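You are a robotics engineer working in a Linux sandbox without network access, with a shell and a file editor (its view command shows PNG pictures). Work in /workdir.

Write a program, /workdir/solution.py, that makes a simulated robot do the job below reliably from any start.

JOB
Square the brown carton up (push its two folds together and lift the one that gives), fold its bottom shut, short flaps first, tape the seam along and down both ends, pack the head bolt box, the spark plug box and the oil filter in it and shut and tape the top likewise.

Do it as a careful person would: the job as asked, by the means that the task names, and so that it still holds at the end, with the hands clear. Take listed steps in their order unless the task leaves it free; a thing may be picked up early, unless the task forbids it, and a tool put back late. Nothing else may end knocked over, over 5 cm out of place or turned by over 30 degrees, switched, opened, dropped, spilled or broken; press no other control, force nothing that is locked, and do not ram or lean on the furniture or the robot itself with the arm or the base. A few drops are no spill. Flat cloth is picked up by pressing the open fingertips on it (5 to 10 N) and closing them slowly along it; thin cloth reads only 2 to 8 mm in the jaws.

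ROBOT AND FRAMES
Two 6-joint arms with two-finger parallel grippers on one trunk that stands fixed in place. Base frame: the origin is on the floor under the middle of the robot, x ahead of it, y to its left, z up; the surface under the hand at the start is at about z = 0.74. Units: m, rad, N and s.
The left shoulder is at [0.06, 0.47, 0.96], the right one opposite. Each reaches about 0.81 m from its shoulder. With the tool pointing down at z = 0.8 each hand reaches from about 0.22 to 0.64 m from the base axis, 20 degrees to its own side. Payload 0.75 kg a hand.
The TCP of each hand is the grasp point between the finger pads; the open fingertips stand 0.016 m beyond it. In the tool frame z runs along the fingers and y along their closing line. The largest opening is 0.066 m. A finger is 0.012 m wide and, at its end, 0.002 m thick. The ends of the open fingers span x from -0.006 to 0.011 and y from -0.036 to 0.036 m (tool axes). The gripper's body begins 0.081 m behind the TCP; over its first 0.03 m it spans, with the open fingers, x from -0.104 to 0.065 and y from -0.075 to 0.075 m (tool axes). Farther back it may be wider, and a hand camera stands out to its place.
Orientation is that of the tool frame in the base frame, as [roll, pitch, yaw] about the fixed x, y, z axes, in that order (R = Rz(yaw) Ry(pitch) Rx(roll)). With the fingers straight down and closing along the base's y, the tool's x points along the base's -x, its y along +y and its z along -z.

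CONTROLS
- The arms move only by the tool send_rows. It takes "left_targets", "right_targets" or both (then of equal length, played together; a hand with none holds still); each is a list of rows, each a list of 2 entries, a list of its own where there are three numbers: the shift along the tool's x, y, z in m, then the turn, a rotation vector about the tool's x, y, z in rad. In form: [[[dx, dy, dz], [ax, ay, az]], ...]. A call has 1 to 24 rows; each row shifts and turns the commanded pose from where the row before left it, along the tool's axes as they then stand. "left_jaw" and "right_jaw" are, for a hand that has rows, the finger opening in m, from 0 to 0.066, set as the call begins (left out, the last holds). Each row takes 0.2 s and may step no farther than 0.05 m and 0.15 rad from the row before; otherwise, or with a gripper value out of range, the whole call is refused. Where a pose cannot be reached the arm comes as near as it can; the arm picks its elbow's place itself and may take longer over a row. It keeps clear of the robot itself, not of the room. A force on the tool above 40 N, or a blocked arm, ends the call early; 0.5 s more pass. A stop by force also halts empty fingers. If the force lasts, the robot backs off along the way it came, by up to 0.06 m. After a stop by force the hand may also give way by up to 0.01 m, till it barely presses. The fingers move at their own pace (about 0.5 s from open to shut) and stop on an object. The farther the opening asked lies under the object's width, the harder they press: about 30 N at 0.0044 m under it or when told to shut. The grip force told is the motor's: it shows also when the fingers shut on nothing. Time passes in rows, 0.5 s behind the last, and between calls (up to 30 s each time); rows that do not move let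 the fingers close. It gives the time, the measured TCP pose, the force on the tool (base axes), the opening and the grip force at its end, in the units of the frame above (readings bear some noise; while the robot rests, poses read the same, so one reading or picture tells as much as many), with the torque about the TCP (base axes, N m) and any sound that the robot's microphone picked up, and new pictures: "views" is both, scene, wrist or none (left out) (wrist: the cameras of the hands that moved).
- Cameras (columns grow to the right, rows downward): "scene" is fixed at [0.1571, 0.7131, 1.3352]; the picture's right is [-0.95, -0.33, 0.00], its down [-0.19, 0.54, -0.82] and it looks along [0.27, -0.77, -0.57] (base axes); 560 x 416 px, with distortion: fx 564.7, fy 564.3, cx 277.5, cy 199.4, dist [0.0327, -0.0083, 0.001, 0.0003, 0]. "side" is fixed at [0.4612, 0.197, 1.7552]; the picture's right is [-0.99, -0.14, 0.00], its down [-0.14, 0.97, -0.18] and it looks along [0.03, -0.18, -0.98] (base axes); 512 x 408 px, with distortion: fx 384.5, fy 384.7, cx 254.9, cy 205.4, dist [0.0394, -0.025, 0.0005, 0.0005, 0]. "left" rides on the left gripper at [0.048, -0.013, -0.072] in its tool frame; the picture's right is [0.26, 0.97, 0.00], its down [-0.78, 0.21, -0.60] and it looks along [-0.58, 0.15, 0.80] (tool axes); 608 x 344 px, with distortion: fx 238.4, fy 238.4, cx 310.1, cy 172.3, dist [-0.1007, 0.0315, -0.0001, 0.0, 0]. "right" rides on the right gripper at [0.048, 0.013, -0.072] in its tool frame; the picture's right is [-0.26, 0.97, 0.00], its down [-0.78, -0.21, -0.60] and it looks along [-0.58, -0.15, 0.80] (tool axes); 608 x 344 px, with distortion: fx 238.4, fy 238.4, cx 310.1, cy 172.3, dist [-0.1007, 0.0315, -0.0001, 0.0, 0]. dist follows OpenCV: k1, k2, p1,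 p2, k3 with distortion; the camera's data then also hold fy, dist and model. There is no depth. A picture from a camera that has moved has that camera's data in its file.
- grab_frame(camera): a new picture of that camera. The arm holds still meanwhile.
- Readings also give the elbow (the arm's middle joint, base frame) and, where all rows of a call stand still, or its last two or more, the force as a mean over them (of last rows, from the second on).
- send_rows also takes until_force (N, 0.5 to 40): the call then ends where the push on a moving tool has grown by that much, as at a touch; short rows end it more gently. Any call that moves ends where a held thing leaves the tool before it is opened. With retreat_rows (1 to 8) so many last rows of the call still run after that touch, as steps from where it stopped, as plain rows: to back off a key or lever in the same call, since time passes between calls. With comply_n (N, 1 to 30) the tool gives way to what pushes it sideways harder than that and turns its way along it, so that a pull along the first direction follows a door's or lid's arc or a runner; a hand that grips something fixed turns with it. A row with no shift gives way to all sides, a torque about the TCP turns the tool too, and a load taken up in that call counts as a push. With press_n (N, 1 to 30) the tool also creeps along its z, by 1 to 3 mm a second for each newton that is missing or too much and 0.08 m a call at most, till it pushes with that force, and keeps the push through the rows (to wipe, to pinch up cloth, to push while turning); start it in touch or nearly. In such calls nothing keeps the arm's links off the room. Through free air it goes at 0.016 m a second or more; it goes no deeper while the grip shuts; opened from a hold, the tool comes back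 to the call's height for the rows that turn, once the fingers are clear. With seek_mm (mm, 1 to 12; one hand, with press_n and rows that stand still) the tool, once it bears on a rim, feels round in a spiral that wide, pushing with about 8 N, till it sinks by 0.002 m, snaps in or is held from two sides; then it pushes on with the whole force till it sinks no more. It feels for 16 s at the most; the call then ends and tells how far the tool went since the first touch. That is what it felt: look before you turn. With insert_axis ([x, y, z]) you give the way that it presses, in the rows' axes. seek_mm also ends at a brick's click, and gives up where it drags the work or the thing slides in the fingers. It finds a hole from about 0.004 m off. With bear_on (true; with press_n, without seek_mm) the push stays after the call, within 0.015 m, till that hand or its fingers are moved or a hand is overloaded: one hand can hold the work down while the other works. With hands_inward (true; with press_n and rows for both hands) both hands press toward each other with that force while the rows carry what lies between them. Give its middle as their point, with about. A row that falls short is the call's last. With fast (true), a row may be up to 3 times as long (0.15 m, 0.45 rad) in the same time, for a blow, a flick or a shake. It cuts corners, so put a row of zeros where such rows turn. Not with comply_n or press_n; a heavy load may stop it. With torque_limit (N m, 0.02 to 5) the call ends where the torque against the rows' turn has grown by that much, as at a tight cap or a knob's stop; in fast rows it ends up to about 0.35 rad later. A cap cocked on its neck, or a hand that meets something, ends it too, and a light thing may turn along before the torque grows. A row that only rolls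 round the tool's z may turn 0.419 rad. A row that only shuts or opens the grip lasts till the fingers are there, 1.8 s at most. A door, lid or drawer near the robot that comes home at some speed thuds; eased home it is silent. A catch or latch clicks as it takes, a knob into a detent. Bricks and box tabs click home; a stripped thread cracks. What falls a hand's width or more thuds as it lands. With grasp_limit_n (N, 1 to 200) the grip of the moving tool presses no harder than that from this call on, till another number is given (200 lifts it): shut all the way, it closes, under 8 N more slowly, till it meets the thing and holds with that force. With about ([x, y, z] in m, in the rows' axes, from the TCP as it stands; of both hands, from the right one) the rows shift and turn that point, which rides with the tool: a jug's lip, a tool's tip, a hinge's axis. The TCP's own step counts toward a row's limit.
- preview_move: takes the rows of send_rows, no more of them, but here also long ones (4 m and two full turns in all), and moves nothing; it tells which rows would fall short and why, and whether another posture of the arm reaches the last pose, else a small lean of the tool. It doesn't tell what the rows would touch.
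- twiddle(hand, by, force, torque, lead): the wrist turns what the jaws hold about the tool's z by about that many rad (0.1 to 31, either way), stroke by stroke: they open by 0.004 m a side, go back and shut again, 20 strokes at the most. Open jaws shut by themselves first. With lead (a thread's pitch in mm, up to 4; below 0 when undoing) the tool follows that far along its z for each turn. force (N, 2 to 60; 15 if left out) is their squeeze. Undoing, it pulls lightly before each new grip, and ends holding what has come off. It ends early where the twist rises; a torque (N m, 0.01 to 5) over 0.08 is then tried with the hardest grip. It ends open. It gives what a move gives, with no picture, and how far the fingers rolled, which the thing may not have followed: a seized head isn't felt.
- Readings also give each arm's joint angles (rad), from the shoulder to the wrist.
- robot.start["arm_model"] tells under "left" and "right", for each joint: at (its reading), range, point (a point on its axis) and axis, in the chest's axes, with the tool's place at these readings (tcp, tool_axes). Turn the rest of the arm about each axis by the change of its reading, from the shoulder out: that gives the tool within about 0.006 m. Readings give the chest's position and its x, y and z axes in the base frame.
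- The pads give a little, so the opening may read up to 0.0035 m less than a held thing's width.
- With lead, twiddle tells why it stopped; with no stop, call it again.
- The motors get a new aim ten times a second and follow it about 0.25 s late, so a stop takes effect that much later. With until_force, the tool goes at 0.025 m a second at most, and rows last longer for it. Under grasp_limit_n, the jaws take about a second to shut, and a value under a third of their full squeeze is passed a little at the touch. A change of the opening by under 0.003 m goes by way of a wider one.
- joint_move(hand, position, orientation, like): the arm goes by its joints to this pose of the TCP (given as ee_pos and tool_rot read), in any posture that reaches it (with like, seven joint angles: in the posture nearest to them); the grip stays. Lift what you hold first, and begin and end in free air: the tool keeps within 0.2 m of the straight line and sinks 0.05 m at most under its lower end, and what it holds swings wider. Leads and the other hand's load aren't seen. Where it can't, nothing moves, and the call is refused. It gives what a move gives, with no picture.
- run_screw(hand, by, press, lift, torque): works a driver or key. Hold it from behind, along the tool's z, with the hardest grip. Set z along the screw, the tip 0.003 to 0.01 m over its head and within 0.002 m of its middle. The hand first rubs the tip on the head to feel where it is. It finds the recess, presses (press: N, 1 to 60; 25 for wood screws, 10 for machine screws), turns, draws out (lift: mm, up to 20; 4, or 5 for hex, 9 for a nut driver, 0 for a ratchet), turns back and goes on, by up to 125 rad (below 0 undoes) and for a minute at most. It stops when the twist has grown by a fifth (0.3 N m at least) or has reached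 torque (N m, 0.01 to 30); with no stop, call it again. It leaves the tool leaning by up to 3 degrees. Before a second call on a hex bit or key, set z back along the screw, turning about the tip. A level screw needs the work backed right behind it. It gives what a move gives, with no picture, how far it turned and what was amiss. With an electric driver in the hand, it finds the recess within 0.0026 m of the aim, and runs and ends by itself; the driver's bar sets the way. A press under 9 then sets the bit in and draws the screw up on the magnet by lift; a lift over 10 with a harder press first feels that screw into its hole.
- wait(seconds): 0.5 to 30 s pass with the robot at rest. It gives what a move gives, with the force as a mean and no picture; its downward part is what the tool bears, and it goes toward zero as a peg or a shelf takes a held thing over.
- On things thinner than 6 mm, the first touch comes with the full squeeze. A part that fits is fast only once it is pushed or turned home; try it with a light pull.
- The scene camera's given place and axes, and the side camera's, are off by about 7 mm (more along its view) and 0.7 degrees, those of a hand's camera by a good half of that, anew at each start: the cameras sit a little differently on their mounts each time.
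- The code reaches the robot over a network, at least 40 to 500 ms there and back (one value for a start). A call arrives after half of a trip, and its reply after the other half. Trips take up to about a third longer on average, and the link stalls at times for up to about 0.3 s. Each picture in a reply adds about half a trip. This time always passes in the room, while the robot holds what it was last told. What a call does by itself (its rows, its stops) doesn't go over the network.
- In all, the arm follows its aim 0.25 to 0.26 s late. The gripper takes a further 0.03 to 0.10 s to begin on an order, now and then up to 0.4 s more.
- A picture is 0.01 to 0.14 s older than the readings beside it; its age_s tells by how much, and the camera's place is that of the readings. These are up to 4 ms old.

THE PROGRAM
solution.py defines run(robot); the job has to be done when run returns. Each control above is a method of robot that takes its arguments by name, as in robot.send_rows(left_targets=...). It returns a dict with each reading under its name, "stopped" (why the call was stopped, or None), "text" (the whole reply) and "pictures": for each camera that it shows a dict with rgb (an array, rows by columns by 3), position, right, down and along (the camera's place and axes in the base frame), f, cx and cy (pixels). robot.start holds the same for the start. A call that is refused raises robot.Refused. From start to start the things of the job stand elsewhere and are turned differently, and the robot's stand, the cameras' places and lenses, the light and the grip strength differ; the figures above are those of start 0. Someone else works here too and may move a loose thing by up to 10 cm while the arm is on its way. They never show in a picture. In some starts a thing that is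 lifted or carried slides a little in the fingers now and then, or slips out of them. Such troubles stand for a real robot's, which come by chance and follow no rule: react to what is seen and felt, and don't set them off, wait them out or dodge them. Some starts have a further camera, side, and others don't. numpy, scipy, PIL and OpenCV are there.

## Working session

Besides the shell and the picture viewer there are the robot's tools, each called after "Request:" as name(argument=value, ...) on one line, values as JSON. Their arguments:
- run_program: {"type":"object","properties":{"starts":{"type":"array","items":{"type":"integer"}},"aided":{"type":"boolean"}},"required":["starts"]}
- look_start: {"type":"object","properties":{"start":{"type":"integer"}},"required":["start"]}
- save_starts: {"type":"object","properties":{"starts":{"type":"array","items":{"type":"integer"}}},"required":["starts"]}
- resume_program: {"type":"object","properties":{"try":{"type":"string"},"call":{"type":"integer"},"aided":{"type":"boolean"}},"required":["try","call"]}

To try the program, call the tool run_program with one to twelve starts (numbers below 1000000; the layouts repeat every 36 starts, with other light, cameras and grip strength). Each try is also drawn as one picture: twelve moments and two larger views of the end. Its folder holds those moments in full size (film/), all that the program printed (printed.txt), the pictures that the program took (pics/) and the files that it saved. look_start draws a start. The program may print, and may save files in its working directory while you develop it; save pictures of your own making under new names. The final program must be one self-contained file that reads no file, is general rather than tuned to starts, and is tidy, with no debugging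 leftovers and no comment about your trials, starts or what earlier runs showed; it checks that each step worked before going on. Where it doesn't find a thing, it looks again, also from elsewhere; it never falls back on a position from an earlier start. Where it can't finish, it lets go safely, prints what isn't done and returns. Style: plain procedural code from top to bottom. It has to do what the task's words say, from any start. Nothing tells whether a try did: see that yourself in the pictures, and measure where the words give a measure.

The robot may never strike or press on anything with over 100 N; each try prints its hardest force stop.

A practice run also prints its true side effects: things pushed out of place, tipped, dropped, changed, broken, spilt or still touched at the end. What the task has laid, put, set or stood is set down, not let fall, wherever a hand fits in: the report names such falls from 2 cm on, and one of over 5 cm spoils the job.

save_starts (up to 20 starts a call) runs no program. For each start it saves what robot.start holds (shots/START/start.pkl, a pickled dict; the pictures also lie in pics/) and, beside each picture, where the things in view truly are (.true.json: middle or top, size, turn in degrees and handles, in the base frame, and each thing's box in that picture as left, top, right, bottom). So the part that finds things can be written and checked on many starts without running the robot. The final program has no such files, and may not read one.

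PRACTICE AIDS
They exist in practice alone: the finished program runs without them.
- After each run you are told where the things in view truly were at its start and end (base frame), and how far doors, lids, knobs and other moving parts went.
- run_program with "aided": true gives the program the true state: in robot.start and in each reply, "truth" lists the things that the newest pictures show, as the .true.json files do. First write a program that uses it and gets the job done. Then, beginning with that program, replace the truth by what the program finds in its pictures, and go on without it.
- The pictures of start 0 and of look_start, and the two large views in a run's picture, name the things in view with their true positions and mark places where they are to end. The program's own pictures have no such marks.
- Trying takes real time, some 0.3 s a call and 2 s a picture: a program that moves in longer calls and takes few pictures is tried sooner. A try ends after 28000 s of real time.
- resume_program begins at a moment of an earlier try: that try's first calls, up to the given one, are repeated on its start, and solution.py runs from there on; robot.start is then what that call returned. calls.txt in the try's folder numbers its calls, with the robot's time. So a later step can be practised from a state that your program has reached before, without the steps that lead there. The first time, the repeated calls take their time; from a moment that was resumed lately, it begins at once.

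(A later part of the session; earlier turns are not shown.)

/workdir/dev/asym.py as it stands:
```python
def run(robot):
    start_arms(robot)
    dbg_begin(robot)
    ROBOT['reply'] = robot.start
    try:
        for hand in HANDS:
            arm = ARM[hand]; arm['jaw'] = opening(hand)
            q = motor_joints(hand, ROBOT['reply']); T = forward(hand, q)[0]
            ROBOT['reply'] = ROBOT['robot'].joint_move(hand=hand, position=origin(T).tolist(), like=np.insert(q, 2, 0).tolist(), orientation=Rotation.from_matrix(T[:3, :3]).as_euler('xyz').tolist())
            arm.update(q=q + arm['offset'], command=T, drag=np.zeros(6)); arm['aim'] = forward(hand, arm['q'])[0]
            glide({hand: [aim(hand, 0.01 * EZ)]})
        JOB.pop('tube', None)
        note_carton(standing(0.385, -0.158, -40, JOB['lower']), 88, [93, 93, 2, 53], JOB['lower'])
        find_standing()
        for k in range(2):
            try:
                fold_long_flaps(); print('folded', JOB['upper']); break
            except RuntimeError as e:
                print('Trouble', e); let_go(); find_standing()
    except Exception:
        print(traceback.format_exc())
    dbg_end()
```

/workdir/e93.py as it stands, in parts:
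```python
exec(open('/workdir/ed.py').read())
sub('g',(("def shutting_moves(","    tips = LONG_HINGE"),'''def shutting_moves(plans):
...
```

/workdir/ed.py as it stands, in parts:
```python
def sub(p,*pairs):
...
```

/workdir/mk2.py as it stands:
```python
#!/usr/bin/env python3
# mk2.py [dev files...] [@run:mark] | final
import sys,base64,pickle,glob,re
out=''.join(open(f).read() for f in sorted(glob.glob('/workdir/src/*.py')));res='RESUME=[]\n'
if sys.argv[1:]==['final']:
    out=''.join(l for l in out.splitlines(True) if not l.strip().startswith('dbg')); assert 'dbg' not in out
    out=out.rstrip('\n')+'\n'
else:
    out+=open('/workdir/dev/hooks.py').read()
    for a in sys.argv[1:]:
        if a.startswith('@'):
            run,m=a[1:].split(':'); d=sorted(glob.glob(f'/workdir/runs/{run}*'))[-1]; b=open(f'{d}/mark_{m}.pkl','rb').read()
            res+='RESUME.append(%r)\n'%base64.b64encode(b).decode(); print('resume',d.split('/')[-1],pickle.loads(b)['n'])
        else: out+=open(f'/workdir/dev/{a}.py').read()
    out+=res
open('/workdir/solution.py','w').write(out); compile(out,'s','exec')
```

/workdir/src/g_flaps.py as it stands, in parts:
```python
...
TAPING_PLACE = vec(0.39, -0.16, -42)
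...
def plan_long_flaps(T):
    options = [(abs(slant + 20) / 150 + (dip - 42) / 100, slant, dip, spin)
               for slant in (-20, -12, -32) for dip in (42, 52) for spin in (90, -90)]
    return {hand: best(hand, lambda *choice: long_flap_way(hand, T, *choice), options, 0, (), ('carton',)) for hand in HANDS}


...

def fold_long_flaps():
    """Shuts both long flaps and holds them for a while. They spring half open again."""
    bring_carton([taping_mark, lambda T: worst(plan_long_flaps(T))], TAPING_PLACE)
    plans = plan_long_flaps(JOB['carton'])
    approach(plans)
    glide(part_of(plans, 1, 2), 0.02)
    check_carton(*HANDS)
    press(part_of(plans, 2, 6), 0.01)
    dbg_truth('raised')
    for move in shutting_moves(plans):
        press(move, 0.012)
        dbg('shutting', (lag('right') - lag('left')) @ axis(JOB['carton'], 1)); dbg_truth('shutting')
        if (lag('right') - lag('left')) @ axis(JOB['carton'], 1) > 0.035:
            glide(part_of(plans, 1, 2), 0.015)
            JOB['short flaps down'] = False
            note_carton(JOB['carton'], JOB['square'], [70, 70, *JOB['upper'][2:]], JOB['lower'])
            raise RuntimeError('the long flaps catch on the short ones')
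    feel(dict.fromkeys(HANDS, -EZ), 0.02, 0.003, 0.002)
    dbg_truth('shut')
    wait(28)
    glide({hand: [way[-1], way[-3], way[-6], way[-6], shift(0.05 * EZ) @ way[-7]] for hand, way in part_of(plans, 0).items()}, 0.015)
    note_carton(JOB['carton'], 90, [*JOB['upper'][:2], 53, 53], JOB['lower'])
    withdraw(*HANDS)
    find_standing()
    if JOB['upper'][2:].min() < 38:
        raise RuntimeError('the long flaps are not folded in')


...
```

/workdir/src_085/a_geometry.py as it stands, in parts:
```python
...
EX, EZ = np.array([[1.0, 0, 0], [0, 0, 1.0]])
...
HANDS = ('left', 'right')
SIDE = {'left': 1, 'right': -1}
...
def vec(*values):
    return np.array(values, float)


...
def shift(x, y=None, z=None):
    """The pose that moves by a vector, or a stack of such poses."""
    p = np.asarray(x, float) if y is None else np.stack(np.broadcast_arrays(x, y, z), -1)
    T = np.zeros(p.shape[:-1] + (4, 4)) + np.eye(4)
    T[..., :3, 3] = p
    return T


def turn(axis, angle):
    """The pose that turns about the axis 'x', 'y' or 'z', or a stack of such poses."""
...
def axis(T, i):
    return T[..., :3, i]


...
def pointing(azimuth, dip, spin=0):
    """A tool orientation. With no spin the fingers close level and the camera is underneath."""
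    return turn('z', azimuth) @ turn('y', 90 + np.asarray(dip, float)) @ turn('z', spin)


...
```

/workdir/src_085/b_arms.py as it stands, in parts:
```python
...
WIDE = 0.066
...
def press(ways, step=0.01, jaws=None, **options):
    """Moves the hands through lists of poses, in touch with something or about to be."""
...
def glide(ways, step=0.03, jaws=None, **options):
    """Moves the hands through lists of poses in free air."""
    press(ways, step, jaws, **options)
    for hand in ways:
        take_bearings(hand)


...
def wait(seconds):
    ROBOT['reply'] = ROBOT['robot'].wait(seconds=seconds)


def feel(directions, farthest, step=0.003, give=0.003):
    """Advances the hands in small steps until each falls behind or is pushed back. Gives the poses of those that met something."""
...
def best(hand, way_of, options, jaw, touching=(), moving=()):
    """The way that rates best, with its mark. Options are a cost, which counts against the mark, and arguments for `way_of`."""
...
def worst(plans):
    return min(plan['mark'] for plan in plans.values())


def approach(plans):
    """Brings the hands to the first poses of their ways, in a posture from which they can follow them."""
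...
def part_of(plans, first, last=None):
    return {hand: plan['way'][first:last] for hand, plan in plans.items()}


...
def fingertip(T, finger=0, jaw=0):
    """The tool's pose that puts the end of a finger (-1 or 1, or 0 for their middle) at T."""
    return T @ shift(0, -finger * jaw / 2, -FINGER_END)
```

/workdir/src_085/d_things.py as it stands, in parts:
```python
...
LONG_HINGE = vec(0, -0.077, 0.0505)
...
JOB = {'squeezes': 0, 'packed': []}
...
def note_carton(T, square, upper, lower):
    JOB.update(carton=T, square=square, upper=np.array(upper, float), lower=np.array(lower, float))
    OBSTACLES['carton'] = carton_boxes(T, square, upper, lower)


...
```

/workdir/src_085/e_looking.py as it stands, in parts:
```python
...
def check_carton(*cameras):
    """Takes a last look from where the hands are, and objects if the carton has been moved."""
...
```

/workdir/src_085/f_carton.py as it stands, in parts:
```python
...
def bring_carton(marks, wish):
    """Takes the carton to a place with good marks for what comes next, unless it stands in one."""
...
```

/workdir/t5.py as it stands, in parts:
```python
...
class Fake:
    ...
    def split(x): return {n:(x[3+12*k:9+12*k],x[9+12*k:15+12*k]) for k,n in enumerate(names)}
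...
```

Request:
resume_program(try="085_start140", call=237, aided=true)

```text
start 140: the program ran to its end; ended at 651 s after 44 calls; force stops 0; side effects: none; picture: runs/087_start140/film.png
truly, at the start (base frame, m): brown carton middle [0.491, -0.096, 0.742], turned -125.0 degrees; head bolt box middle [0.558, 0.167, 0.763], turned -87.0 degrees; brown carton inside top [0.454, -0.07, 0.818], turned -125.0 degrees; spark plug box middle [0.479, 0.162, 0.761], turned -87.0 degrees; oil filter middle [0.4, 0.158, 0.775], turned -87.0 degrees; brown carton back bottom flap middle [0.332, -0.167, 0.751], turned to 0.0 degrees (shut 90.0, open 0.0); brown carton right bottom flap middle [0.315, -0.198, 0.744], turned to -0.0 degrees (shut 90.0, open 0.0); brown carton back wall middle [0.404, -0.218, 0.751], turned to 178.0 degrees (shut 90.0, open 0.0); order board middle [0.474, 0.162, 0.749], turned -87.0 degrees; brown carton left bottom flap middle [0.441, -0.018, 0.748], turned to 0.0 degrees (shut 90.0, open 0.0); brown carton front bottom flap middle [0.418, -0.045, 0.742], turned to 0.0 degrees (shut 90.0, open 0.0); brown carton back top flap middle [0.477, -0.269, 0.751], turned to 0.0 degrees (shut 90.0, open 0.0); brown carton left wall middle [0.511, -0.067, 0.748], turned to 2.0 degrees (shut 90.0, open 0.0); brown carton front top flap middle [0.563, -0.147, 0.742], turned to 0.0 degrees (shut 90.0, open 0.0); brown carton left top flap middle [0.58, -0.116, 0.748], turned to 0.0 degrees (shut 90.0, open 0.0); red tape gun middle [0.442, -0.447, 0.769], turned -11.0 degrees
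truly, at the end (base frame, m): brown carton middle [0.401, -0.195, 0.866], turned -26.0 degrees; head bolt box middle [0.558, 0.167, 0.763], turned -87.0 degrees; brown carton inside top [0.434, -0.126, 0.911], turned -26.0 degrees; spark plug box middle [0.479, 0.162, 0.761], turned -87.0 degrees; oil filter middle [0.4, 0.158, 0.775], turned -87.0 degrees; brown carton front bottom flap middle [0.402, -0.194, 0.955], turned to 2.0 degrees (shut 90.0, open 0.0); brown carton back bottom flap middle [0.461, -0.088, 0.94], turned to 53.4 degrees (shut 90.0, open 0.0); brown carton left bottom flap middle [0.37, -0.097, 0.91], turned to 94.3 degrees (shut 90.0, open 0.0); brown carton right bottom flap middle [0.505, -0.159, 0.909], turned to 96.0 degrees (shut 90.0, open 0.0); brown carton left wall middle [0.337, -0.079, 0.866], turned to 87.4 degrees (shut 90.0, open 0.0); brown carton back wall middle [0.474, -0.06, 0.866], turned to 92.6 degrees (shut 90.0, open 0.0); brown carton front top flap middle [0.401, -0.195, 0.778], turned to 0.8 degrees (shut 90.0, open 0.0); brown carton left top flap middle [0.337, -0.079, 0.781], turned to 0.0 degrees (shut 90.0, open 0.0); brown carton back top flap middle [0.473, -0.063, 0.778], turned to 4.2 degrees (shut 90.0, open 0.0); order board middle [0.474, 0.162, 0.749], turned -87.0 degrees; red tape gun middle [0.442, -0.447, 0.769], turned -11.0 degrees
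truly, parts that move: brown carton back bottom flap turns from 90 (shut) to 0 (open) degrees: 0 at the start, -1.5 to 90.5 on the way, 53.4 at the end; brown carton right bottom flap turns from 90 (shut) to 0 (open) degrees: -0 at the start, -0 to 160.5 on the way, 96 at the end; brown carton back wall turns from 90 (shut) to 0 (open) degrees: 178 at the start, 45 to 178 on the way, 92.6 at the end; brown carton left bottom flap turns from 90 (shut) to 0 (open) degrees: 0 at the start, 0 to 155.3 on the way, 94.3 at the end; brown carton front bottom flap turns from 90 (shut) to 0 (open) degrees: 0 at the start, -1.1 to 13.8 on the way, 2 at the end; brown carton back top flap turns from 90 (shut) to 0 (open) degrees: 0 at the start, 0 to 15.5 on the way, 4.2 at the end; brown carton left wall turns from 90 (shut) to 0 (open) degrees: 2 at the start, 2 to 135.1 on the way, 87.4 at the end; brown carton front top flap turns from 90 (shut) to 0 (open) degrees: 0 at the start, -2.1 to 0.8 on the way, 0.8 at the end
Trouble the long flaps are not folded in
Trouble it is out of reach or hemmed in
```

```bash
cd /workdir; sed -n '/^CHECK/,$p' runs/087_start140/log.txt | grep -v "^  File\|^    \|^##" | sed 's/  */ /g; s/ r\[[^]]*\]//g; s/ doubt \[[^]]*\]//' | cut -c1-150 | head -42; grep -m1 ^CARTON runs/087_start140/log.txt | cut -c1-110; grep -E "^(LID|FLAP|LONG_HINGE|SHORT_HINGE|LONG, |CARD)" src/d_things.py; sed -n '/^def bring_carton/,/^def /p' src/f_carton.py | grep -v dbg
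```

```text
CHECK [-0.739 3.602 0.099] share 0.734
 .159 t582 l [ 0.421 -0.125 0.988] e[ 2 -1 3] F[-8 15 -2] g0.0 r [ 0.343 -0.246 0.986] e[ 0 1 -2] F[-9 -4 -1] g0.0
# raised
 .160 t585 l [ 0.409 -0.144 0.932] e[ 5 -1 16] F[ 3 -4 10] g0.0
shutting 0.001546
# shutting
 .161 t586 r [ 0.355 -0.234 0.987] e[ 0 -1 -2] F[-11 -4 0] g0.0
shutting 0.00493
# shutting
 .162 t588 r [ 0.366 -0.221 0.987] e[ 0 -1 -2] F[-12 -6 1] g0.0
shutting 0.006876
# shutting
 .163 t588 r [ 0.372 -0.214 0.985] e[ 0 -1 -2] F[-12 -7 0] g0.0
shutting 0.007344
# shutting
 .164 t590 r [ 0.382 -0.201 0.976] e[ 0 0 -2] F[-10 -5 0] g0.0
shutting 0.004934
# shutting
 .165 t591 r [ 0.385 -0.196 0.953] e[ 0 2 -3] F[ 2 -1 4] g0.0
shutting 0.003674
# shutting
 .166 t592 r [ 0.384 -0.203 0.935] e[4 2 5] F[ 6 2 12] g0.0
shutting 0.000925
# shutting
 .167 t594 l [ 0.41 -0.143 0.928] e[ 7 1 15] F[ 3 -6 12] g0.0 r [ 0.384 -0.203 0.934] e[5 1 6] F[ 6 0 12] g0.0
 .168 t594 r [ 0.386 -0.203 0.932] e[7 1 8] F[ 6 1 13] g0.0
# shut
 .170 t626 l [ 0.415 -0.133 1.027] e[ 3 1 -1] F[-9 15 -5] g0.0 r [ 0.372 -0.214 1.027] e[ 2 1 -1] F[-1 1 -7] g0.0
 .171 t629 l [ 0.334 -0.055 1.096] e[-3 0 4] F[ 5 -13 2] g66.0
 .173 t631 r [ 0.378 -0.322 1.08 ] e[-2 0 0] F[ 0 2 -6] g66.0
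CARTON [ 0.435 -0.13 -25.816 87.769 95.351 91.309 3.206 53.861] share 0.8862 fits 3
 .176 t635 l [ 0.381 -0.01 1.103] e[ 0 2 10] F[ 6 -16 5] g66.0
 .178 t638 r [ 0.395 -0.228 1.112] e[ 0 -1 6] F[-10 -6 -7] g66.0
CARTON [ 0.436 -0.131 -25.686 87.415 95.351 95.242 2.758 52.679] share 0.8138 fits 8
place [ 0.39 -0.17 -42. ] -0.7998 701
approach {left:(1 (30 0)) right:(-0.9498 (20 0 -36))}
 .181 t648 l [ 0.378 -0.009 1.098] e[-3 2 6] F[-1 2 2] g66.0
 .183 t650 r [ 0.399 -0.226 1.101] e[ 4 2 -5] F[-1 0 2] g66.0
CARTON [ 0.436 -0.131 -25.87 87.628 95.351 96.049 2.334 52.489] share 0.8071 fits 8
END 649.7
CARTON [  0.391  -0.174 -41.171  87.013  94.602  89.235   2.248  53.443] doubt [ 0.2  0.2  0.1  0.2  1.3 11.5 
LONG, SHORT, WALL, FLAP, CARD = 0.22, 0.15, 0.101, 0.0756, 0.004
SHORT_HINGE = vec(-0.112, 0, 0.047)
LONG_HINGE = vec(0, -0.077, 0.0505)
LID = 0.0525
def bring_carton(marks, wish):
    """Takes the carton to a place with good marks for what comes next, unless it stands in one."""
    for _ in range(3):
        end = choose_place(marks + [lambda T: plan_move(T)[1] + 0.15], wish, JOB['lower'],
                           max(min(mark(JOB['carton']) for mark in marks), -1) + 0.12)
        if end is None:
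            return
        carry(plan_move(end)[0], end, JOB['square'], JOB['upper'], JOB['lower'])


def plan_turning_over(start, end):
```

```bash
cd /workdir; cp src_085/g_flaps.py src/g_flaps.py; cat > e94.py <<'EOF'
exec(open('/workdir/ed.py').read())
sub('g',("def fold_long_flaps():",'''def clamping_way(hand, T, slant, dip, spin):
    """The open fingers come down askew on a limp long flap: the inner one holds it down, the outer one stops its wall."""
    R = pointing(slant, dip, spin)
    inward = WIDE * abs(R[1, 1]) - 0.002
    tips = vec(0, -inward, 0) + [(0, 0.012, 0.11), (0, 0.012, 0.06), (0, 0.012, 0.005), (0, 0, 0.002), (0, -0.004, -0.012)]
    return fingertip(T @ turn('z', 90 - 90 * SIDE[hand]) @ shift(LONG_HINGE * vec(1, -1, 1) + tips) @ R, -np.sign(R[1, 1]), WIDE)


def fold_stiff_flap(pushing, holding):
    """Shuts the only long flap that is still stiff, while the other hand keeps the empty carton from sliding away."""
    T = JOB['carton']
    options = [(abs(dip - 45) / 100 + abs(slant) / 100, slant, dip, spin) for slant in (0, -15) for dip in (45, 55)
               for spin in (35, -35, 145, -145) if pointing(0, dip, spin)[1:3, 1].prod() < 0]
    plans = plan_long_flaps(T)
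    plans[holding] = best(holding, lambda *choice: clamping_way(holding, T, *choice), options, WIDE, (), ('carton',))
    approach(plans)
    glide(part_of(plans, 1, 2), 0.02)
    check_carton(*HANDS)
    press({holding: plans[holding]['way'][2:]}, 0.008)
    way = plans[pushing]['way']
    farther = np.interp(range(17), (5, 7, 11, 14), (0, 0.018, 0.018, 0))
    for part in np.split(shift(-SIDE[pushing] * np.outer(farther, axis(T, 1))) @ way, (2, 8, 11, 14))[1:]:
        press({pushing: part}, 0.012)
    feel({pushing: -EZ}, 0.02, 0.003, 0.002)
    wait(28)
    glide({pushing: [way[-1], way[-3], way[-6], shift(0.05 * EZ) @ way[-7]]}, 0.015)
    glide({holding: plans[holding]['way'][-2::-1]}, 0.015)


def fold_both_flaps():'''),
('''    """Shuts both long flaps and holds them for a while. They spring half open again."""
    bring_carton([taping_mark, lambda T: worst(plan_long_flaps(T))], TAPING_PLACE)
''',''),
("    note_carton(JOB['carton'], 90, [*JOB['upper'][:2], 53, 53], JOB['lower'])\n",'''

def fold_long_flaps():
    """Shuts the long flaps and holds them for a while. They spring half open again."""
    bring_carton([taping_mark, lambda T: worst(plan_long_flaps(T))], TAPING_PLACE)
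    near_limp, far_limp = JOB['upper'][2:] > 30
    if JOB['packed'] or near_limp == far_limp:
        fold_both_flaps()
    elif far_limp:
        fold_stiff_flap('right', 'left')
    else:
        fold_stiff_flap('left', 'right')
    note_carton(JOB['carton'], 90, [*JOB['upper'][:2], 53, 53], JOB['lower'])
'''))
EOF
python3 e94.py; sed -n '/^def fingertip/,/^def /p' src/b_arms.py; sed -i 's/for k in range(2):/for k in range(1):/; s/let_go(); find_standing()/pass/' dev/asym.py; ./mk2.py quiet asym @086_start140:s2
```

```text
def fingertip(T, finger=0, jaw=0):
    """The tool's pose that puts the end of a finger (-1 or 1, or 0 for their middle) at T."""
    return T @ shift(0, -finger * jaw / 2, -FINGER_END)


resume 086_start140 141
```

Request:
resume_program(try="085_start140", call=237, aided=true)

```text
start 140: the program ran to its end; ended at 627 s after 31 calls; force stops 0; side effects: none; picture: runs/088_start140/film.png
truly, at the start (base frame, m): brown carton middle [0.491, -0.096, 0.742], turned -125.0 degrees; head bolt box middle [0.558, 0.167, 0.763], turned -87.0 degrees; brown carton inside top [0.454, -0.07, 0.818], turned -125.0 degrees; spark plug box middle [0.479, 0.162, 0.761], turned -87.0 degrees; oil filter middle [0.4, 0.158, 0.775], turned -87.0 degrees; brown carton back bottom flap middle [0.332, -0.167, 0.751], turned to 0.0 degrees (shut 90.0, open 0.0); brown carton right bottom flap middle [0.315, -0.198, 0.744], turned to -0.0 degrees (shut 90.0, open 0.0); brown carton back wall middle [0.404, -0.218, 0.751], turned to 178.0 degrees (shut 90.0, open 0.0); order board middle [0.474, 0.162, 0.749], turned -87.0 degrees; brown carton left bottom flap middle [0.441, -0.018, 0.748], turned to 0.0 degrees (shut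 90.0, open 0.0); brown carton front bottom flap middle [0.418, -0.045, 0.742], turned to 0.0 degrees (shut 90.0, open 0.0); brown carton back top flap middle [0.477, -0.269, 0.751], turned to 0.0 degrees (shut 90.0, open 0.0); brown carton left wall middle [0.511, -0.067, 0.748], turned to 2.0 degrees (shut 90.0, open 0.0); brown carton front top flap middle [0.563, -0.147, 0.742], turned to 0.0 degrees (shut 90.0, open 0.0); brown carton left top flap middle [0.58, -0.116, 0.748], turned to 0.0 degrees (shut 90.0, open 0.0); red tape gun middle [0.442, -0.447, 0.769], turned -11.0 degrees
truly, at the end (base frame, m): brown carton middle [0.338, -0.232, 0.866], turned -40.0 degrees; head bolt box middle [0.558, 0.167, 0.763], turned -87.0 degrees; brown carton inside top [0.387, -0.174, 0.911], turned -40.0 degrees; spark plug box middle [0.479, 0.162, 0.761], turned -87.0 degrees; oil filter middle [0.4, 0.158, 0.775], turned -87.0 degrees; brown carton front bottom flap middle [0.357, -0.209, 0.94], turned to 53.3 degrees (shut 90.0, open 0.0); brown carton left bottom flap middle [0.332, -0.129, 0.91], turned to 94.4 degrees (shut 90.0, open 0.0); brown carton back bottom flap middle [0.422, -0.143, 0.94], turned to 53.4 degrees (shut 90.0, open 0.0); brown carton right bottom flap middle [0.447, -0.222, 0.909], turned to 96.1 degrees (shut 90.0, open 0.0); brown carton left wall middle [0.304, -0.104, 0.866], turned to 87.4 degrees (shut 90.0, open 0.0); brown carton right wall middle [0.475, -0.248, 0.866], turned to 87.4 degrees (shut 90.0, open 0.0); brown carton back wall middle [0.441, -0.119, 0.866], turned to 92.6 degrees (shut 90.0, open 0.0); brown carton left top flap middle [0.304, -0.104, 0.782], turned to -0.0 degrees (shut 90.0, open 0.0); brown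 carton front top flap middle [0.338, -0.231, 0.778], turned to 2.0 degrees (shut 90.0, open 0.0); brown carton right top flap middle [0.475, -0.248, 0.782], turned to -0.0 degrees (shut 90.0, open 0.0); brown carton back top flap middle [0.442, -0.119, 0.778], turned to -0.9 degrees (shut 90.0, open 0.0)
truly, parts that move: brown carton back bottom flap turns from 90 (shut) to 0 (open) degrees: 0 at the start, 0 to 90.5 on the way, 53.4 at the end; brown carton right bottom flap turns from 90 (shut) to 0 (open) degrees: -0 at the start, -0 to 96.1 on the way, 96.1 at the end; brown carton back wall turns from 90 (shut) to 0 (open) degrees: 178 at the start, 91.6 to 178 on the way, 92.6 at the end; brown carton left bottom flap turns from 90 (shut) to 0 (open) degrees: 0 at the start, 0 to 94.4 on the way, 94.4 at the end; brown carton front bottom flap turns from 90 (shut) to 0 (open) degrees: 0 at the start, 0 to 90.4 on the way, 53.3 at the end; brown carton back top flap turns from 90 (shut) to 0 (open) degrees: 0 at the start, -2.5 to 0.6 on the way, -0.9 at the end; brown carton left wall turns from 90 (shut) to 0 (open) degrees: 2 at the start, 2 to 88.4 on the way, 87.4 at the end; brown carton front top flap turns from 90 (shut) to 0 (open) degrees: 0 at the start, 0 to 3.7 on the way, 2 at the end
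folded [87.56242895 91.53065521 52.8598583  52.71560526]
```

```bash
cd /workdir; grep ^approach runs/088_start140/log.txt; sed -n '/^CHECK/,$p' runs/088_start140/log.txt | grep -v "^  File\|^    \|^##" | sed 's/  */ /g; s/ r\[[^]]*\]//g; s/ doubt \[[^]]*\]//' | cut -c1-120 | head -20
```

```text
approach {left:(1 (0 45 -35)) right:(1 (-20 42 90))}
CHECK [0.993 0.797 0.434] share 0.8261
 .158 t578 l [ 0.411 -0.12 0.923] e[ 7 2 21] F[-5 14 8] g66.0
 .159 t580 r [ 0.364 -0.221 0.989] e[-2 -1 1] F[-12 -7 2] g0.0
 .160 t582 r [ 0.381 -0.202 0.978] e[-1 0 0] F[-11 -6 2] g0.0
 .161 t583 r [ 0.385 -0.197 0.96 ] e[1 2 3] F[2 3 9] g0.0
 .162 t585 r [ 0.382 -0.204 0.933] e[3 1 2] F[3 2 8] g0.0
 .163 t586 r [ 0.382 -0.204 0.931] e[3 1 3] F[ 2 0 10] g0.0
 .164 t587 r [ 0.382 -0.204 0.931] e[3 1 6] F[ 4 0 13] g0.0
 .166 t618 r [ 0.372 -0.215 1.028] e[1 0 0] F[ 0 1 -6] g0.0
 .167 t621 l [ 0.419 -0.107 1.032] e[5 3 8] F[-8 17 -5] g65.7
 .168 t624 l [ 0.304 -0.049 1.081] e[-3 3 0] F[ 0 -2 -4] g65.7
 .170 t626 r [ 0.381 -0.322 1.08 ] e[ 1 0 -1] F[ 0 1 -5] g66.0
CARTON [ 0.387 -0.178 -39.919 87.357 87.562 91.531 52.86 52.716] share 0.8482 fits 8
END 626.3
```

```bash
cd /workdir; ./mk2.py final; python3 g3.py; sed -n '/^def fold_both_flaps/,/^def steadying_way/p' solution.py; diff solution_085.py solution.py | tail -22; rm -rf src_089; cp -r src src_089; cp solution.py solution_089.py
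```

```text
unused ['run']
dups []
2322 lines; longest 140 over 140: 0
[] []
def fold_both_flaps():
    plans = plan_long_flaps(JOB['carton'])
    approach(plans)
    glide(part_of(plans, 1, 2), 0.02)
    check_carton(*HANDS)
    press(part_of(plans, 2, 6), 0.01)
    for move in shutting_moves(plans):
        press(move, 0.012)
        if (lag('right') - lag('left')) @ axis(JOB['carton'], 1) > 0.035:
            glide(part_of(plans, 1, 2), 0.015)
            JOB['short flaps down'] = False
            note_carton(JOB['carton'], JOB['square'], [70, 70, *JOB['upper'][2:]], JOB['lower'])
            raise RuntimeError('the long flaps catch on the short ones')
    feel(dict.fromkeys(HANDS, -EZ), 0.02, 0.003, 0.002)
    wait(28)
    glide({hand: [way[-1], way[-3], way[-6], way[-6], shift(0.05 * EZ) @ way[-7]] for hand, way in part_of(plans, 0).items()}, 0.015)


def fold_long_flaps():
    """Shuts the long flaps and holds them for a while. They spring half open again."""
    bring_carton([taping_mark, lambda T: worst(plan_long_flaps(T))], TAPING_PLACE)
    near_limp, far_limp = JOB['upper'][2:] > 30
    if JOB['packed'] or near_limp == far_limp:
        fold_both_flaps()
    elif far_limp:
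        fold_stiff_flap('right', 'left')
    else:
        fold_stiff_flap('left', 'right')
    note_carton(JOB['carton'], 90, [*JOB['upper'][:2], 53, 53], JOB['lower'])
    withdraw(*HANDS)
    find_standing()
    if JOB['upper'][2:].min() < 38:
        raise RuntimeError('the long flaps are not folded in')


def steadying_way(T, along, dip, spin):
>     if JOB['packed'] or near_limp == far_limp:
>         fold_both_flaps()
>     elif far_limp:
>         fold_stiff_flap('right', 'left')
>     else:
>         fold_stiff_flap('left', 'right')
1844c1883
< def measure_held_gun(*views):
---
> def measure_held_gun(*views, least=0.55):
1853c1892
<     if share > 0.55:
---
>     if share > least:
1855c1894
<     return share > 0.55
---
>     return share > least
1931c1970
<     while not (views and measure_held_gun(views[-1])):
---
>     while not (views and measure_held_gun(views[-1], least=0.6 - 0.05 * len(views))):
```

Request:
run_program(starts=[7016,7022,7026,7028,7030,7034,7035,7037,7039,7042])

```text
start 7016: the program ran to its end; ended at 1420 s after 680 calls; force stops 0; side effects: none; picture: runs/089_start7016/film.png
truly, at the start (base frame, m): brown carton middle [0.491, -0.096, 0.742], turned -125.0 degrees; head bolt box middle [0.558, 0.166, 0.763], turned -87.0 degrees; brown carton inside top [0.454, -0.07, 0.818], turned -125.0 degrees; spark plug box middle [0.479, 0.162, 0.761], turned -87.0 degrees; oil filter middle [0.4, 0.157, 0.775], turned -87.0 degrees; brown carton back bottom flap middle [0.332, -0.167, 0.751], turned to 0.0 degrees (shut 90.0, open 0.0); brown carton back wall middle [0.404, -0.219, 0.751], turned to 178.0 degrees (shut 90.0, open 0.0); order board middle [0.474, 0.162, 0.749], turned -87.0 degrees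; brown carton front bottom flap middle [0.418, -0.045, 0.742], turned to 0.0 degrees (shut 90.0, open 0.0); brown carton left bottom flap middle [0.441, -0.018, 0.748], turned to 0.0 degrees (shut 90.0, open 0.0); brown carton back top flap middle [0.477, -0.27, 0.751], turned to 0.0 degrees (shut 90.0, open 0.0); brown carton left wall middle [0.511, -0.067, 0.748], turned to 2.0 degrees (shut 90.0, open 0.0); brown carton front top flap middle [0.563, -0.147, 0.742], turned to 0.0 degrees (shut 90.0, open 0.0); brown carton left top flap middle [0.58, -0.116, 0.748], turned to 0.0 degrees (shut 90.0, open 0.0); red tape gun middle [0.442, -0.447, 0.769], turned -11.0 degrees
truly, at the end (base frame, m): brown carton middle [0.444, -0.121, 0.792], turned -47.0 degrees; head bolt box middle [0.419, -0.208, 0.762], turned -136.0 degrees; spark plug box middle [0.346, -0.183, 0.759], turned -45.0 degrees; oil filter middle [0.403, -0.149, 0.772], turned -43.0 degrees; brown carton back top flap middle [0.365, -0.205, 0.843], turned to 90.2 degrees (shut 90.0, open 0.0); brown carton right top flap middle [0.44, -0.231, 0.837], turned to 93.3 degrees (shut 90.0, open 0.0); red tape gun middle [0.445, -0.451, 0.769], turned -26.0 degrees; brown carton back wall middle [0.337, -0.231, 0.792], turned to 92.5 degrees (shut 90.0, open 0.0); brown carton right wall middle [0.467, -0.257, 0.792], turned to 87.5 degrees (shut 90.0, open 0.0); brown carton front top flap middle [0.417, -0.147, 0.843], turned to 90.3 degrees (shut 90.0, open 0.0); brown carton left top flap middle [0.341, -0.121, 0.839], turned to 90.9 degrees (shut 90.0, open 0.0); brown carton back bottom flap middle [0.365, -0.205, 0.742], turned to 90.0 degrees (shut 90.0, open 0.0); brown carton left wall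 middle [0.314, -0.095, 0.792], turned to 87.5 degrees (shut 90.0, open 0.0); brown carton front bottom flap middle [0.417, -0.147, 0.742], turned to 90.0 degrees (shut 90.0, open 0.0); brown carton left bottom flap middle [0.341, -0.121, 0.745], turned to 89.7 degrees (shut 90.0, open 0.0); order board middle [0.474, 0.162, 0.749], turned -87.0 degrees
truly, parts that move: brown carton back bottom flap turns from 90 (shut) to 0 (open) degrees: 0 at the start, 0 to 90.4 on the way, 90 at the end; brown carton back wall turns from 90 (shut) to 0 (open) degrees: 178 at the start, 45 to 178 on the way, 92.5 at the end; brown carton front bottom flap turns from 90 (shut) to 0 (open) degrees: 0 at the start, 0 to 90.5 on the way, 90 at the end; brown carton left bottom flap turns from 90 (shut) to 0 (open) degrees: 0 at the start, 0 to 165.1 on the way, 89.7 at the end; brown carton back top flap turns from 90 (shut) to 0 (open) degrees: 0 at the start, -119.4 to 90.4 on the way, 90.2 at the end; brown carton left wall turns from 90 (shut) to 0 (open) degrees: 2 at the start, 2 to 135.1 on the way, 87.5 at the end; brown carton front top flap turns from 90 (shut) to 0 (open) degrees: 0 at the start, -2.2 to 90.4 on the way, 90.3 at the end; brown carton left top flap turns from 90 (shut) to 0 (open) degrees: 0 at the start, 0 to 149.3 on the way, 90.9 at the end
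The carton is packed and taped.

start 7022: the program ran to its end; ended at 1483 s after 720 calls; force stops 0; side effects: none; picture: runs/089_start7022/film.png
truly, at the start (base frame, m): brown carton middle [0.407, -0.069, 0.742], turned -89.0 degrees; head bolt box middle [0.355, 0.182, 0.763], turned 138.0 degrees; brown carton inside top [0.363, -0.069, 0.818], turned -89.0 degrees; spark plug box middle [0.408, 0.241, 0.761], turned 138.0 degrees; oil filter middle [0.461, 0.3, 0.775], turned 138.0 degrees; order board middle [0.412, 0.245, 0.749], turned 138.0 degrees; brown carton back bottom flap middle [0.32, -0.22, 0.751], turned to 0.0 degrees (shut 90.0, open 0.0); brown carton front bottom flap middle [0.318, -0.07, 0.742], turned to 0.0 degrees (shut 90.0, open 0.0); brown carton left bottom flap middle [0.322, -0.035, 0.748], turned to 0.0 degrees (shut 90.0, open 0.0); brown carton back wall middle [0.409, -0.219, 0.751], turned to 178.0 degrees (shut 90.0, open 0.0); brown carton left wall middle [0.407, -0.034, 0.748], turned to 2.0 degrees (shut 90.0, open 0.0); brown carton right bottom flap middle [0.324, -0.255, 0.744], turned to -0.0 degrees (shut 90.0, open 0.0); brown carton right wall middle [0.409, -0.254, 0.744], turned to 2.0 degrees (shut 90.0, open 0.0); brown carton back top flap middle [0.498, -0.218, 0.751], turned to 0.0 degrees (shut 90.0, open 0.0); brown carton front top flap middle [0.496, -0.068, 0.742], turned to 0.0 degrees (shut 90.0, open 0.0); brown carton left top flap middle [0.492, -0.033, 0.748], turned to 0.0 degrees (shut 90.0, open 0.0)
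truly, at the end (base frame, m): brown carton middle [0.452, -0.119, 0.792], turned -46.0 degrees; head bolt box middle [0.432, -0.208, 0.762], turned -136.0 degrees; spark plug box middle [0.352, -0.179, 0.76], turned -45.0 degrees; oil filter middle [0.412, -0.145, 0.772], turned -135.0 degrees; brown carton back top flap middle [0.372, -0.204, 0.843], turned to 90.2 degrees (shut 90.0, open 0.0); brown carton right top flap middle [0.448, -0.229, 0.839], turned to 90.1 degrees (shut 90.0, open 0.0); red tape gun middle [0.442, -0.46, 0.769], turned 16.0 degrees; brown carton back wall middle [0.345, -0.23, 0.792], turned to 92.4 degrees (shut 90.0, open 0.0); brown carton right wall middle [0.476, -0.256, 0.792], turned to 87.6 degrees (shut 90.0, open 0.0); brown carton front top flap middle [0.424, -0.146, 0.843], turned to 90.3 degrees (shut 90.0, open 0.0); order board middle [0.412, 0.245, 0.749], turned 138.0 degrees; brown carton left top flap middle [0.348, -0.121, 0.839], turned to 90.7 degrees (shut 90.0, open 0.0); brown carton back bottom flap middle [0.372, -0.204, 0.742], turned to 90.0 degrees (shut 90.0, open 0.0); brown carton left wall middle [0.321, -0.094, 0.792], turned to 87.6 degrees (shut 90.0, open 0.0); brown carton front bottom flap middle [0.424, -0.146, 0.742], turned to 90.0 degrees (shut 90.0, open 0.0); brown carton left bottom flap middle [0.348, -0.121, 0.745], turned to 89.7 degrees (shut 90.0, open 0.0)
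truly, parts that move: brown carton back bottom flap turns from 90 (shut) to 0 (open) degrees: 0 at the start, 0 to 90.5 on the way, 90 at the end; brown carton front bottom flap turns from 90 (shut) to 0 (open) degrees: 0 at the start, 0 to 90.5 on the way, 90 at the end; brown carton left bottom flap turns from 90 (shut) to 0 (open) degrees: 0 at the start, 0 to 162.9 on the way, 89.7 at the end; brown carton back wall turns from 90 (shut) to 0 (open) degrees: 178 at the start, 45 to 178 on the way, 92.4 at the end; brown carton left wall turns from 90 (shut) to 0 (open) degrees: 2 at the start, 2 to 135 on the way, 87.6 at the end; brown carton right bottom flap turns from 90 (shut) to 0 (open) degrees: -0 at the start, -0 to 158.9 on the way, 89.7 at the end; brown carton right wall turns from 90 (shut) to 0 (open) degrees: 2 at the start, 2 to 135 on the way, 87.6 at the end; brown carton back top flap turns from 90 (shut) to 0 (open) degrees: 0 at the start, -117.7 to 90.3 on the way, 90.2 at the end
Trouble: a move was cut short: stopped in row 8 (right hand): the held thing left the tool; the commanded pose is now the measured one
The spark plug box has slipped out of the fingers.
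Trouble: the carton has been moved
The carton is packed and taped.

start 7026: the program ran to its end; ended at 1492 s after 744 calls; force stops 0; side effects: none; picture: runs/089_start7026/film.png
truly, at the start (base frame, m): brown carton middle [0.434, -0.141, 0.742], turned -94.0 degrees; head bolt box middle [0.335, 0.137, 0.763], turned 124.0 degrees; brown carton inside top [0.389, -0.139, 0.818], turned -94.0 degrees; spark plug box middle [0.401, 0.182, 0.761], turned 124.0 degrees; oil filter middle [0.467, 0.226, 0.775], turned 124.0 degrees; brown carton back wall middle [0.425, -0.291, 0.751], turned to 178.0 degrees (shut 90.0, open 0.0); brown carton back bottom flap middle [0.336, -0.286, 0.751], turned to 0.0 degrees (shut 90.0, open 0.0); brown carton right wall middle [0.422, -0.326, 0.744], turned to 2.0 degrees (shut 90.0, open 0.0); order board middle [0.405, 0.185, 0.749], turned 124.0 degrees; brown carton back top flap middle [0.513, -0.296, 0.751], turned to 0.0 degrees (shut 90.0, open 0.0); brown carton right bottom flap middle [0.338, -0.321, 0.744], turned to -0.0 degrees (shut 90.0, open 0.0); brown carton front bottom flap middle [0.345, -0.136, 0.742], turned to 0.0 degrees (shut 90.0, open 0.0); brown carton left wall middle [0.436, -0.106, 0.748], turned to 2.0 degrees (shut 90.0, open 0.0); brown carton right top flap middle [0.507, -0.331, 0.744], turned to -0.0 degrees (shut 90.0, open 0.0); brown carton left bottom flap middle [0.351, -0.101, 0.748], turned to 0.0 degrees (shut 90.0, open 0.0); brown carton front top flap middle [0.522, -0.147, 0.742], turned to 0.0 degrees (shut 90.0, open 0.0)
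truly, at the end (base frame, m): brown carton middle [0.44, -0.113, 0.792], turned -45.0 degrees; head bolt box middle [0.418, -0.199, 0.762], turned -134.0 degrees; brown carton inside top [0.386, -0.168, 0.748], turned -45.0 degrees; oil filter middle [0.395, -0.148, 0.77], turned 77.0 degrees; brown carton back top flap middle [0.362, -0.199, 0.843], turned to 90.4 degrees (shut 90.0, open 0.0); red tape gun middle [0.415, -0.461, 0.769], turned -31.0 degrees; brown carton right top flap middle [0.439, -0.223, 0.833], turned to 98.8 degrees (shut 90.0, open 0.0); brown carton back wall middle [0.335, -0.226, 0.792], turned to 92.1 degrees (shut 90.0, open 0.0); brown carton right wall middle [0.467, -0.248, 0.792], turned to 87.9 degrees (shut 90.0, open 0.0); brown carton front top flap middle [0.413, -0.14, 0.843], turned to 90.6 degrees (shut 90.0, open 0.0); brown carton left top flap middle [0.336, -0.116, 0.833], turned to 99.2 degrees (shut 90.0, open 0.0); brown carton back bottom flap middle [0.362, -0.199, 0.742], turned to 90.0 degrees (shut 90.0, open 0.0); order board middle [0.405, 0.185, 0.749], turned 124.0 degrees; brown carton left wall middle [0.308, -0.091, 0.792], turned to 87.9 degrees (shut 90.0, open 0.0); brown carton front bottom flap middle [0.413, -0.14, 0.742], turned to 90.0 degrees (shut 90.0, open 0.0); brown carton left bottom flap middle [0.336, -0.117, 0.745], turned to 89.7 degrees (shut 90.0, open 0.0)
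truly, parts that move: brown carton back wall turns from 90 (shut) to 0 (open) degrees: 178 at the start, 45 to 178 on the way, 92.1 at the end; brown carton back bottom flap turns from 90 (shut) to 0 (open) degrees: 0 at the start, 0 to 90.6 on the way, 90 at the end; brown carton right wall turns from 90 (shut) to 0 (open) degrees: 2 at the start, 2 to 135.1 on the way, 87.9 at the end; brown carton back top flap turns from 90 (shut) to 0 (open) degrees: 0 at the start, -114.9 to 90.6 on the way, 90.4 at the end; brown carton right bottom flap turns from 90 (shut) to 0 (open) degrees: -0 at the start, -0.1 to 162 on the way, 89.7 at the end; brown carton front bottom flap turns from 90 (shut) to 0 (open) degrees: 0 at the start, 0 to 90.6 on the way, 90 at the end; brown carton left wall turns from 90 (shut) to 0 (open) degrees: 2 at the start, 2 to 135 on the way, 87.9 at the end; brown carton right top flap turns from 90 (shut) to 0 (open) degrees: -0 at the start, -0 to 162.3 on the way, 98.8 at the end
Trouble: the oil filter has been moved
The carton is packed and taped.

start 7028: the program ran to its end; ended at 1757 s after 767 calls; force stops 0; side effects: none; picture: runs/089_start7028/film.png
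truly, at the start (base frame, m): brown carton middle [0.332, -0.14, 0.742], turned -95.0 degrees; head bolt box middle [0.487, 0.081, 0.763], turned -136.0 degrees; brown carton inside top [0.288, -0.136, 0.818], turned -95.0 degrees; spark plug box middle [0.431, 0.139, 0.761], turned -136.0 degrees; oil filter middle [0.377, 0.196, 0.775], turned -136.0 degrees; brown carton back wall middle [0.32, -0.289, 0.751], turned to 178.0 degrees (shut 90.0, open 0.0); brown carton back top flap middle [0.408, -0.296, 0.751], turned to 0.0 degrees (shut 90.0, open 0.0); brown carton front top flap middle [0.421, -0.147, 0.742], turned to 0.0 degrees (shut 90.0, open 0.0); brown carton left wall middle [0.335, -0.105, 0.748], turned to 2.0 degrees (shut 90.0, open 0.0); order board middle [0.428, 0.142, 0.749], turned -136.0 degrees; brown carton left top flap middle [0.42, -0.111, 0.748], turned to 0.0 degrees (shut 90.0, open 0.0); brown carton back bottom flap middle [0.231, -0.282, 0.751], turned to 0.0 degrees (shut 90.0, open 0.0); brown carton front bottom flap middle [0.244, -0.132, 0.742], turned to 0.0 degrees (shut 90.0, open 0.0); brown carton left bottom flap middle [0.25, -0.098, 0.748], turned to 0.0 degrees (shut 90.0, open 0.0); leaflet middle [0.75, -0.194, 0.873], turned -77.0 degrees; red tape gun middle [0.476, -0.547, 0.769], turned -7.0 degrees
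truly, at the end (base frame, m): brown carton middle [0.479, -0.088, 0.792], turned -41.0 degrees; head bolt box middle [0.466, -0.178, 0.762], turned 49.0 degrees; brown carton inside top [0.429, -0.146, 0.748], turned -41.0 degrees; spark plug box middle [0.386, -0.16, 0.76], turned 140.0 degrees; oil filter middle [0.44, -0.119, 0.771], turned -44.0 degrees; brown carton back top flap middle [0.408, -0.179, 0.843], turned to 90.1 degrees (shut 90.0, open 0.0); brown carton back wall middle [0.383, -0.208, 0.792], turned to 92.5 degrees (shut 90.0, open 0.0); brown carton right top flap middle [0.486, -0.198, 0.839], turned to 90.1 degrees (shut 90.0, open 0.0); red tape gun middle [0.482, -0.546, 0.769], turned 8.0 degrees; brown carton right wall middle [0.516, -0.222, 0.792], turned to 87.5 degrees (shut 90.0, open 0.0); brown carton left top flap middle [0.377, -0.099, 0.839], turned to 90.7 degrees (shut 90.0, open 0.0); brown carton front top flap middle [0.454, -0.117, 0.843], turned to 90.3 degrees (shut 90.0, open 0.0); brown carton back bottom flap middle [0.408, -0.179, 0.742], turned to 90.0 degrees (shut 90.0, open 0.0); order board middle [0.428, 0.142, 0.749], turned -136.0 degrees; brown carton left wall middle [0.347, -0.075, 0.792], turned to 87.5 degrees (shut 90.0, open 0.0)
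truly, parts that move: brown carton back wall turns from 90 (shut) to 0 (open) degrees: 178 at the start, 45 to 178 on the way, 92.5 at the end; brown carton back top flap turns from 90 (shut) to 0 (open) degrees: 0 at the start, -118.6 to 90.3 on the way, 90.1 at the end; brown carton front top flap turns from 90 (shut) to 0 (open) degrees: 0 at the start, -1.9 to 90.3 on the way, 90.3 at the end; brown carton left wall turns from 90 (shut) to 0 (open) degrees: 2 at the start, 2 to 135.1 on the way, 87.5 at the end; brown carton left top flap turns from 90 (shut) to 0 (open) degrees: 0 at the start, 0 to 149.5 on the way, 90.7 at the end; brown carton back bottom flap turns from 90 (shut) to 0 (open) degrees: 0 at the start, 0 to 90.6 on the way, 90 at the end; brown carton front bottom flap turns from 90 (shut) to 0 (open) degrees: 0 at the start, 0 to 90.5 on the way, 90 at the end; brown carton left bottom flap turns from 90 (shut) to 0 (open) degrees: 0 at the start, 0 to 164 on the way, 89.7 at the end
The carton is packed and taped.

start 7030: the program ran to its end; ended at 1422 s after 699 calls; force stops 1, the hardest at 40 N; side effects: none; picture: runs/089_start7030/film.png
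truly, at the start (base frame, m): brown carton middle [0.412, -0.142, 0.742], turned -65.0 degrees; head bolt box middle [0.393, 0.168, 0.763], turned 74.0 degrees; brown carton inside top [0.371, -0.161, 0.818], turned -65.0 degrees; spark plug box middle [0.47, 0.145, 0.761], turned 74.0 degrees; oil filter middle [0.545, 0.123, 0.775], turned 74.0 degrees; order board middle [0.474, 0.144, 0.749], turned 74.0 degrees; brown carton left bottom flap middle [0.32, -0.146, 0.748], turned to 0.0 degrees (shut 90.0, open 0.0); brown carton front bottom flap middle [0.331, -0.18, 0.742], turned to 0.0 degrees (shut 90.0, open 0.0); brown carton left wall middle [0.397, -0.11, 0.748], turned to 2.0 degrees (shut 90.0, open 0.0); brown carton left top flap middle [0.473, -0.074, 0.748], turned to 0.0 degrees (shut 90.0, open 0.0); brown carton front top flap middle [0.492, -0.104, 0.742], turned to 0.0 degrees (shut 90.0, open 0.0); brown carton back bottom flap middle [0.395, -0.315, 0.751], turned to 0.0 degrees (shut 90.0, open 0.0); brown carton back wall middle [0.475, -0.277, 0.751], turned to 178.0 degrees (shut 90.0, open 0.0); brown carton right bottom flap middle [0.413, -0.345, 0.744], turned to -0.0 degrees (shut 90.0, open 0.0); brown carton right wall middle [0.49, -0.309, 0.744], turned to 2.0 degrees (shut 90.0, open 0.0); brown carton back top flap middle [0.556, -0.24, 0.751], turned to 0.0 degrees (shut 90.0, open 0.0)
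truly, at the end (base frame, m): brown carton middle [0.433, -0.117, 0.792], turned -47.0 degrees; head bolt box middle [0.408, -0.201, 0.762], turned -137.0 degrees; brown carton inside top [0.377, -0.17, 0.748], turned -47.0 degrees; spark plug box middle [0.332, -0.175, 0.76], turned 132.0 degrees; oil filter middle [0.394, -0.141, 0.772], turned 165.0 degrees; brown carton back top flap middle [0.353, -0.201, 0.843], turned to 90.4 degrees (shut 90.0, open 0.0); brown carton right top flap middle [0.429, -0.227, 0.834], turned to 98.3 degrees (shut 90.0, open 0.0); brown carton back wall middle [0.326, -0.227, 0.792], turned to 92.5 degrees (shut 90.0, open 0.0); brown carton right wall middle [0.456, -0.254, 0.792], turned to 87.5 degrees (shut 90.0, open 0.0); brown carton front top flap middle [0.405, -0.143, 0.843], turned to 90.4 degrees (shut 90.0, open 0.0); red tape gun middle [0.449, -0.609, 0.769], turned 6.0 degrees; brown carton left top flap middle [0.33, -0.118, 0.838], turned to 92.0 degrees (shut 90.0, open 0.0); brown carton back bottom flap middle [0.353, -0.201, 0.742], turned to 90.0 degrees (shut 90.0, open 0.0); brown carton left wall middle [0.302, -0.091, 0.792], turned to 87.5 degrees (shut 90.0, open 0.0); brown carton front bottom flap middle [0.405, -0.143, 0.742], turned to 90.0 degrees (shut 90.0, open 0.0); brown carton left bottom flap middle [0.33, -0.118, 0.745], turned to 89.7 degrees (shut 90.0, open 0.0)
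truly, parts that move: brown carton left bottom flap turns from 90 (shut) to 0 (open) degrees: 0 at the start, 0 to 163.1 on the way, 89.7 at the end; brown carton front bottom flap turns from 90 (shut) to 0 (open) degrees: 0 at the start, -1.3 to 90.6 on the way, 90 at the end; brown carton left wall turns from 90 (shut) to 0 (open) degrees: 2 at the start, 2 to 135 on the way, 87.5 at the end; brown carton left top flap turns from 90 (shut) to 0 (open) degrees: 0 at the start, 0 to 149.1 on the way, 92 at the end; brown carton front top flap turns from 90 (shut) to 0 (open) degrees: 0 at the start, -2.3 to 90.4 on the way, 90.4 at the end; brown carton back bottom flap turns from 90 (shut) to 0 (open) degrees: 0 at the start, -1.5 to 90.5 on the way, 90 at the end; brown carton back wall turns from 90 (shut) to 0 (open) degrees: 178 at the start, 45 to 178 on the way, 92.5 at the end; brown carton right bottom flap turns from 90 (shut) to 0 (open) degrees: -0 at the start, -0 to 160.8 on the way, 89.7 at the end
Trouble: a move was cut short: stopped in row 1 (left hand): the force on the tool passed its limit at 40 N (the readings are from after the stop); the commanded pose is now the measured one
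The carton is packed and taped.

start 7034: the program ran to its end; ended at 1711 s after 741 calls; force stops 0; side effects: none; picture: runs/089_start7034/film.png
truly, at the start (base frame, m): head bolt box middle [0.498, 0.287, 0.763], turned 14.0 degrees; brown carton inside top [0.426, -0.153, 0.818], turned -87.0 degrees; spark plug box middle [0.517, 0.209, 0.761], turned 14.0 degrees; oil filter middle [0.536, 0.132, 0.775], turned 14.0 degrees; brown carton front bottom flap middle [0.382, -0.155, 0.742], turned to 0.0 degrees (shut 90.0, open 0.0); brown carton left bottom flap middle [0.384, -0.12, 0.748], turned to 0.0 degrees (shut 90.0, open 0.0); brown carton back bottom flap middle [0.39, -0.305, 0.751], turned to 0.0 degrees (shut 90.0, open 0.0); brown carton left wall middle [0.469, -0.115, 0.748], turned to 2.0 degrees (shut 90.0, open 0.0); brown carton back wall middle [0.479, -0.3, 0.751], turned to 178.0 degrees (shut 90.0, open 0.0); brown carton left top flap middle [0.554, -0.11, 0.748], turned to 0.0 degrees (shut 90.0, open 0.0); brown carton front top flap middle [0.559, -0.145, 0.742], turned to 0.0 degrees (shut 90.0, open 0.0); brown carton back top flap middle [0.568, -0.295, 0.751], turned to 0.0 degrees (shut 90.0, open 0.0); red tape gun middle [0.431, -0.487, 0.769], turned -14.0 degrees; order board middle [0.518, 0.204, 0.749], turned 14.0 degrees; leaflet middle [0.75, -0.268, 0.873], turned -91.0 degrees
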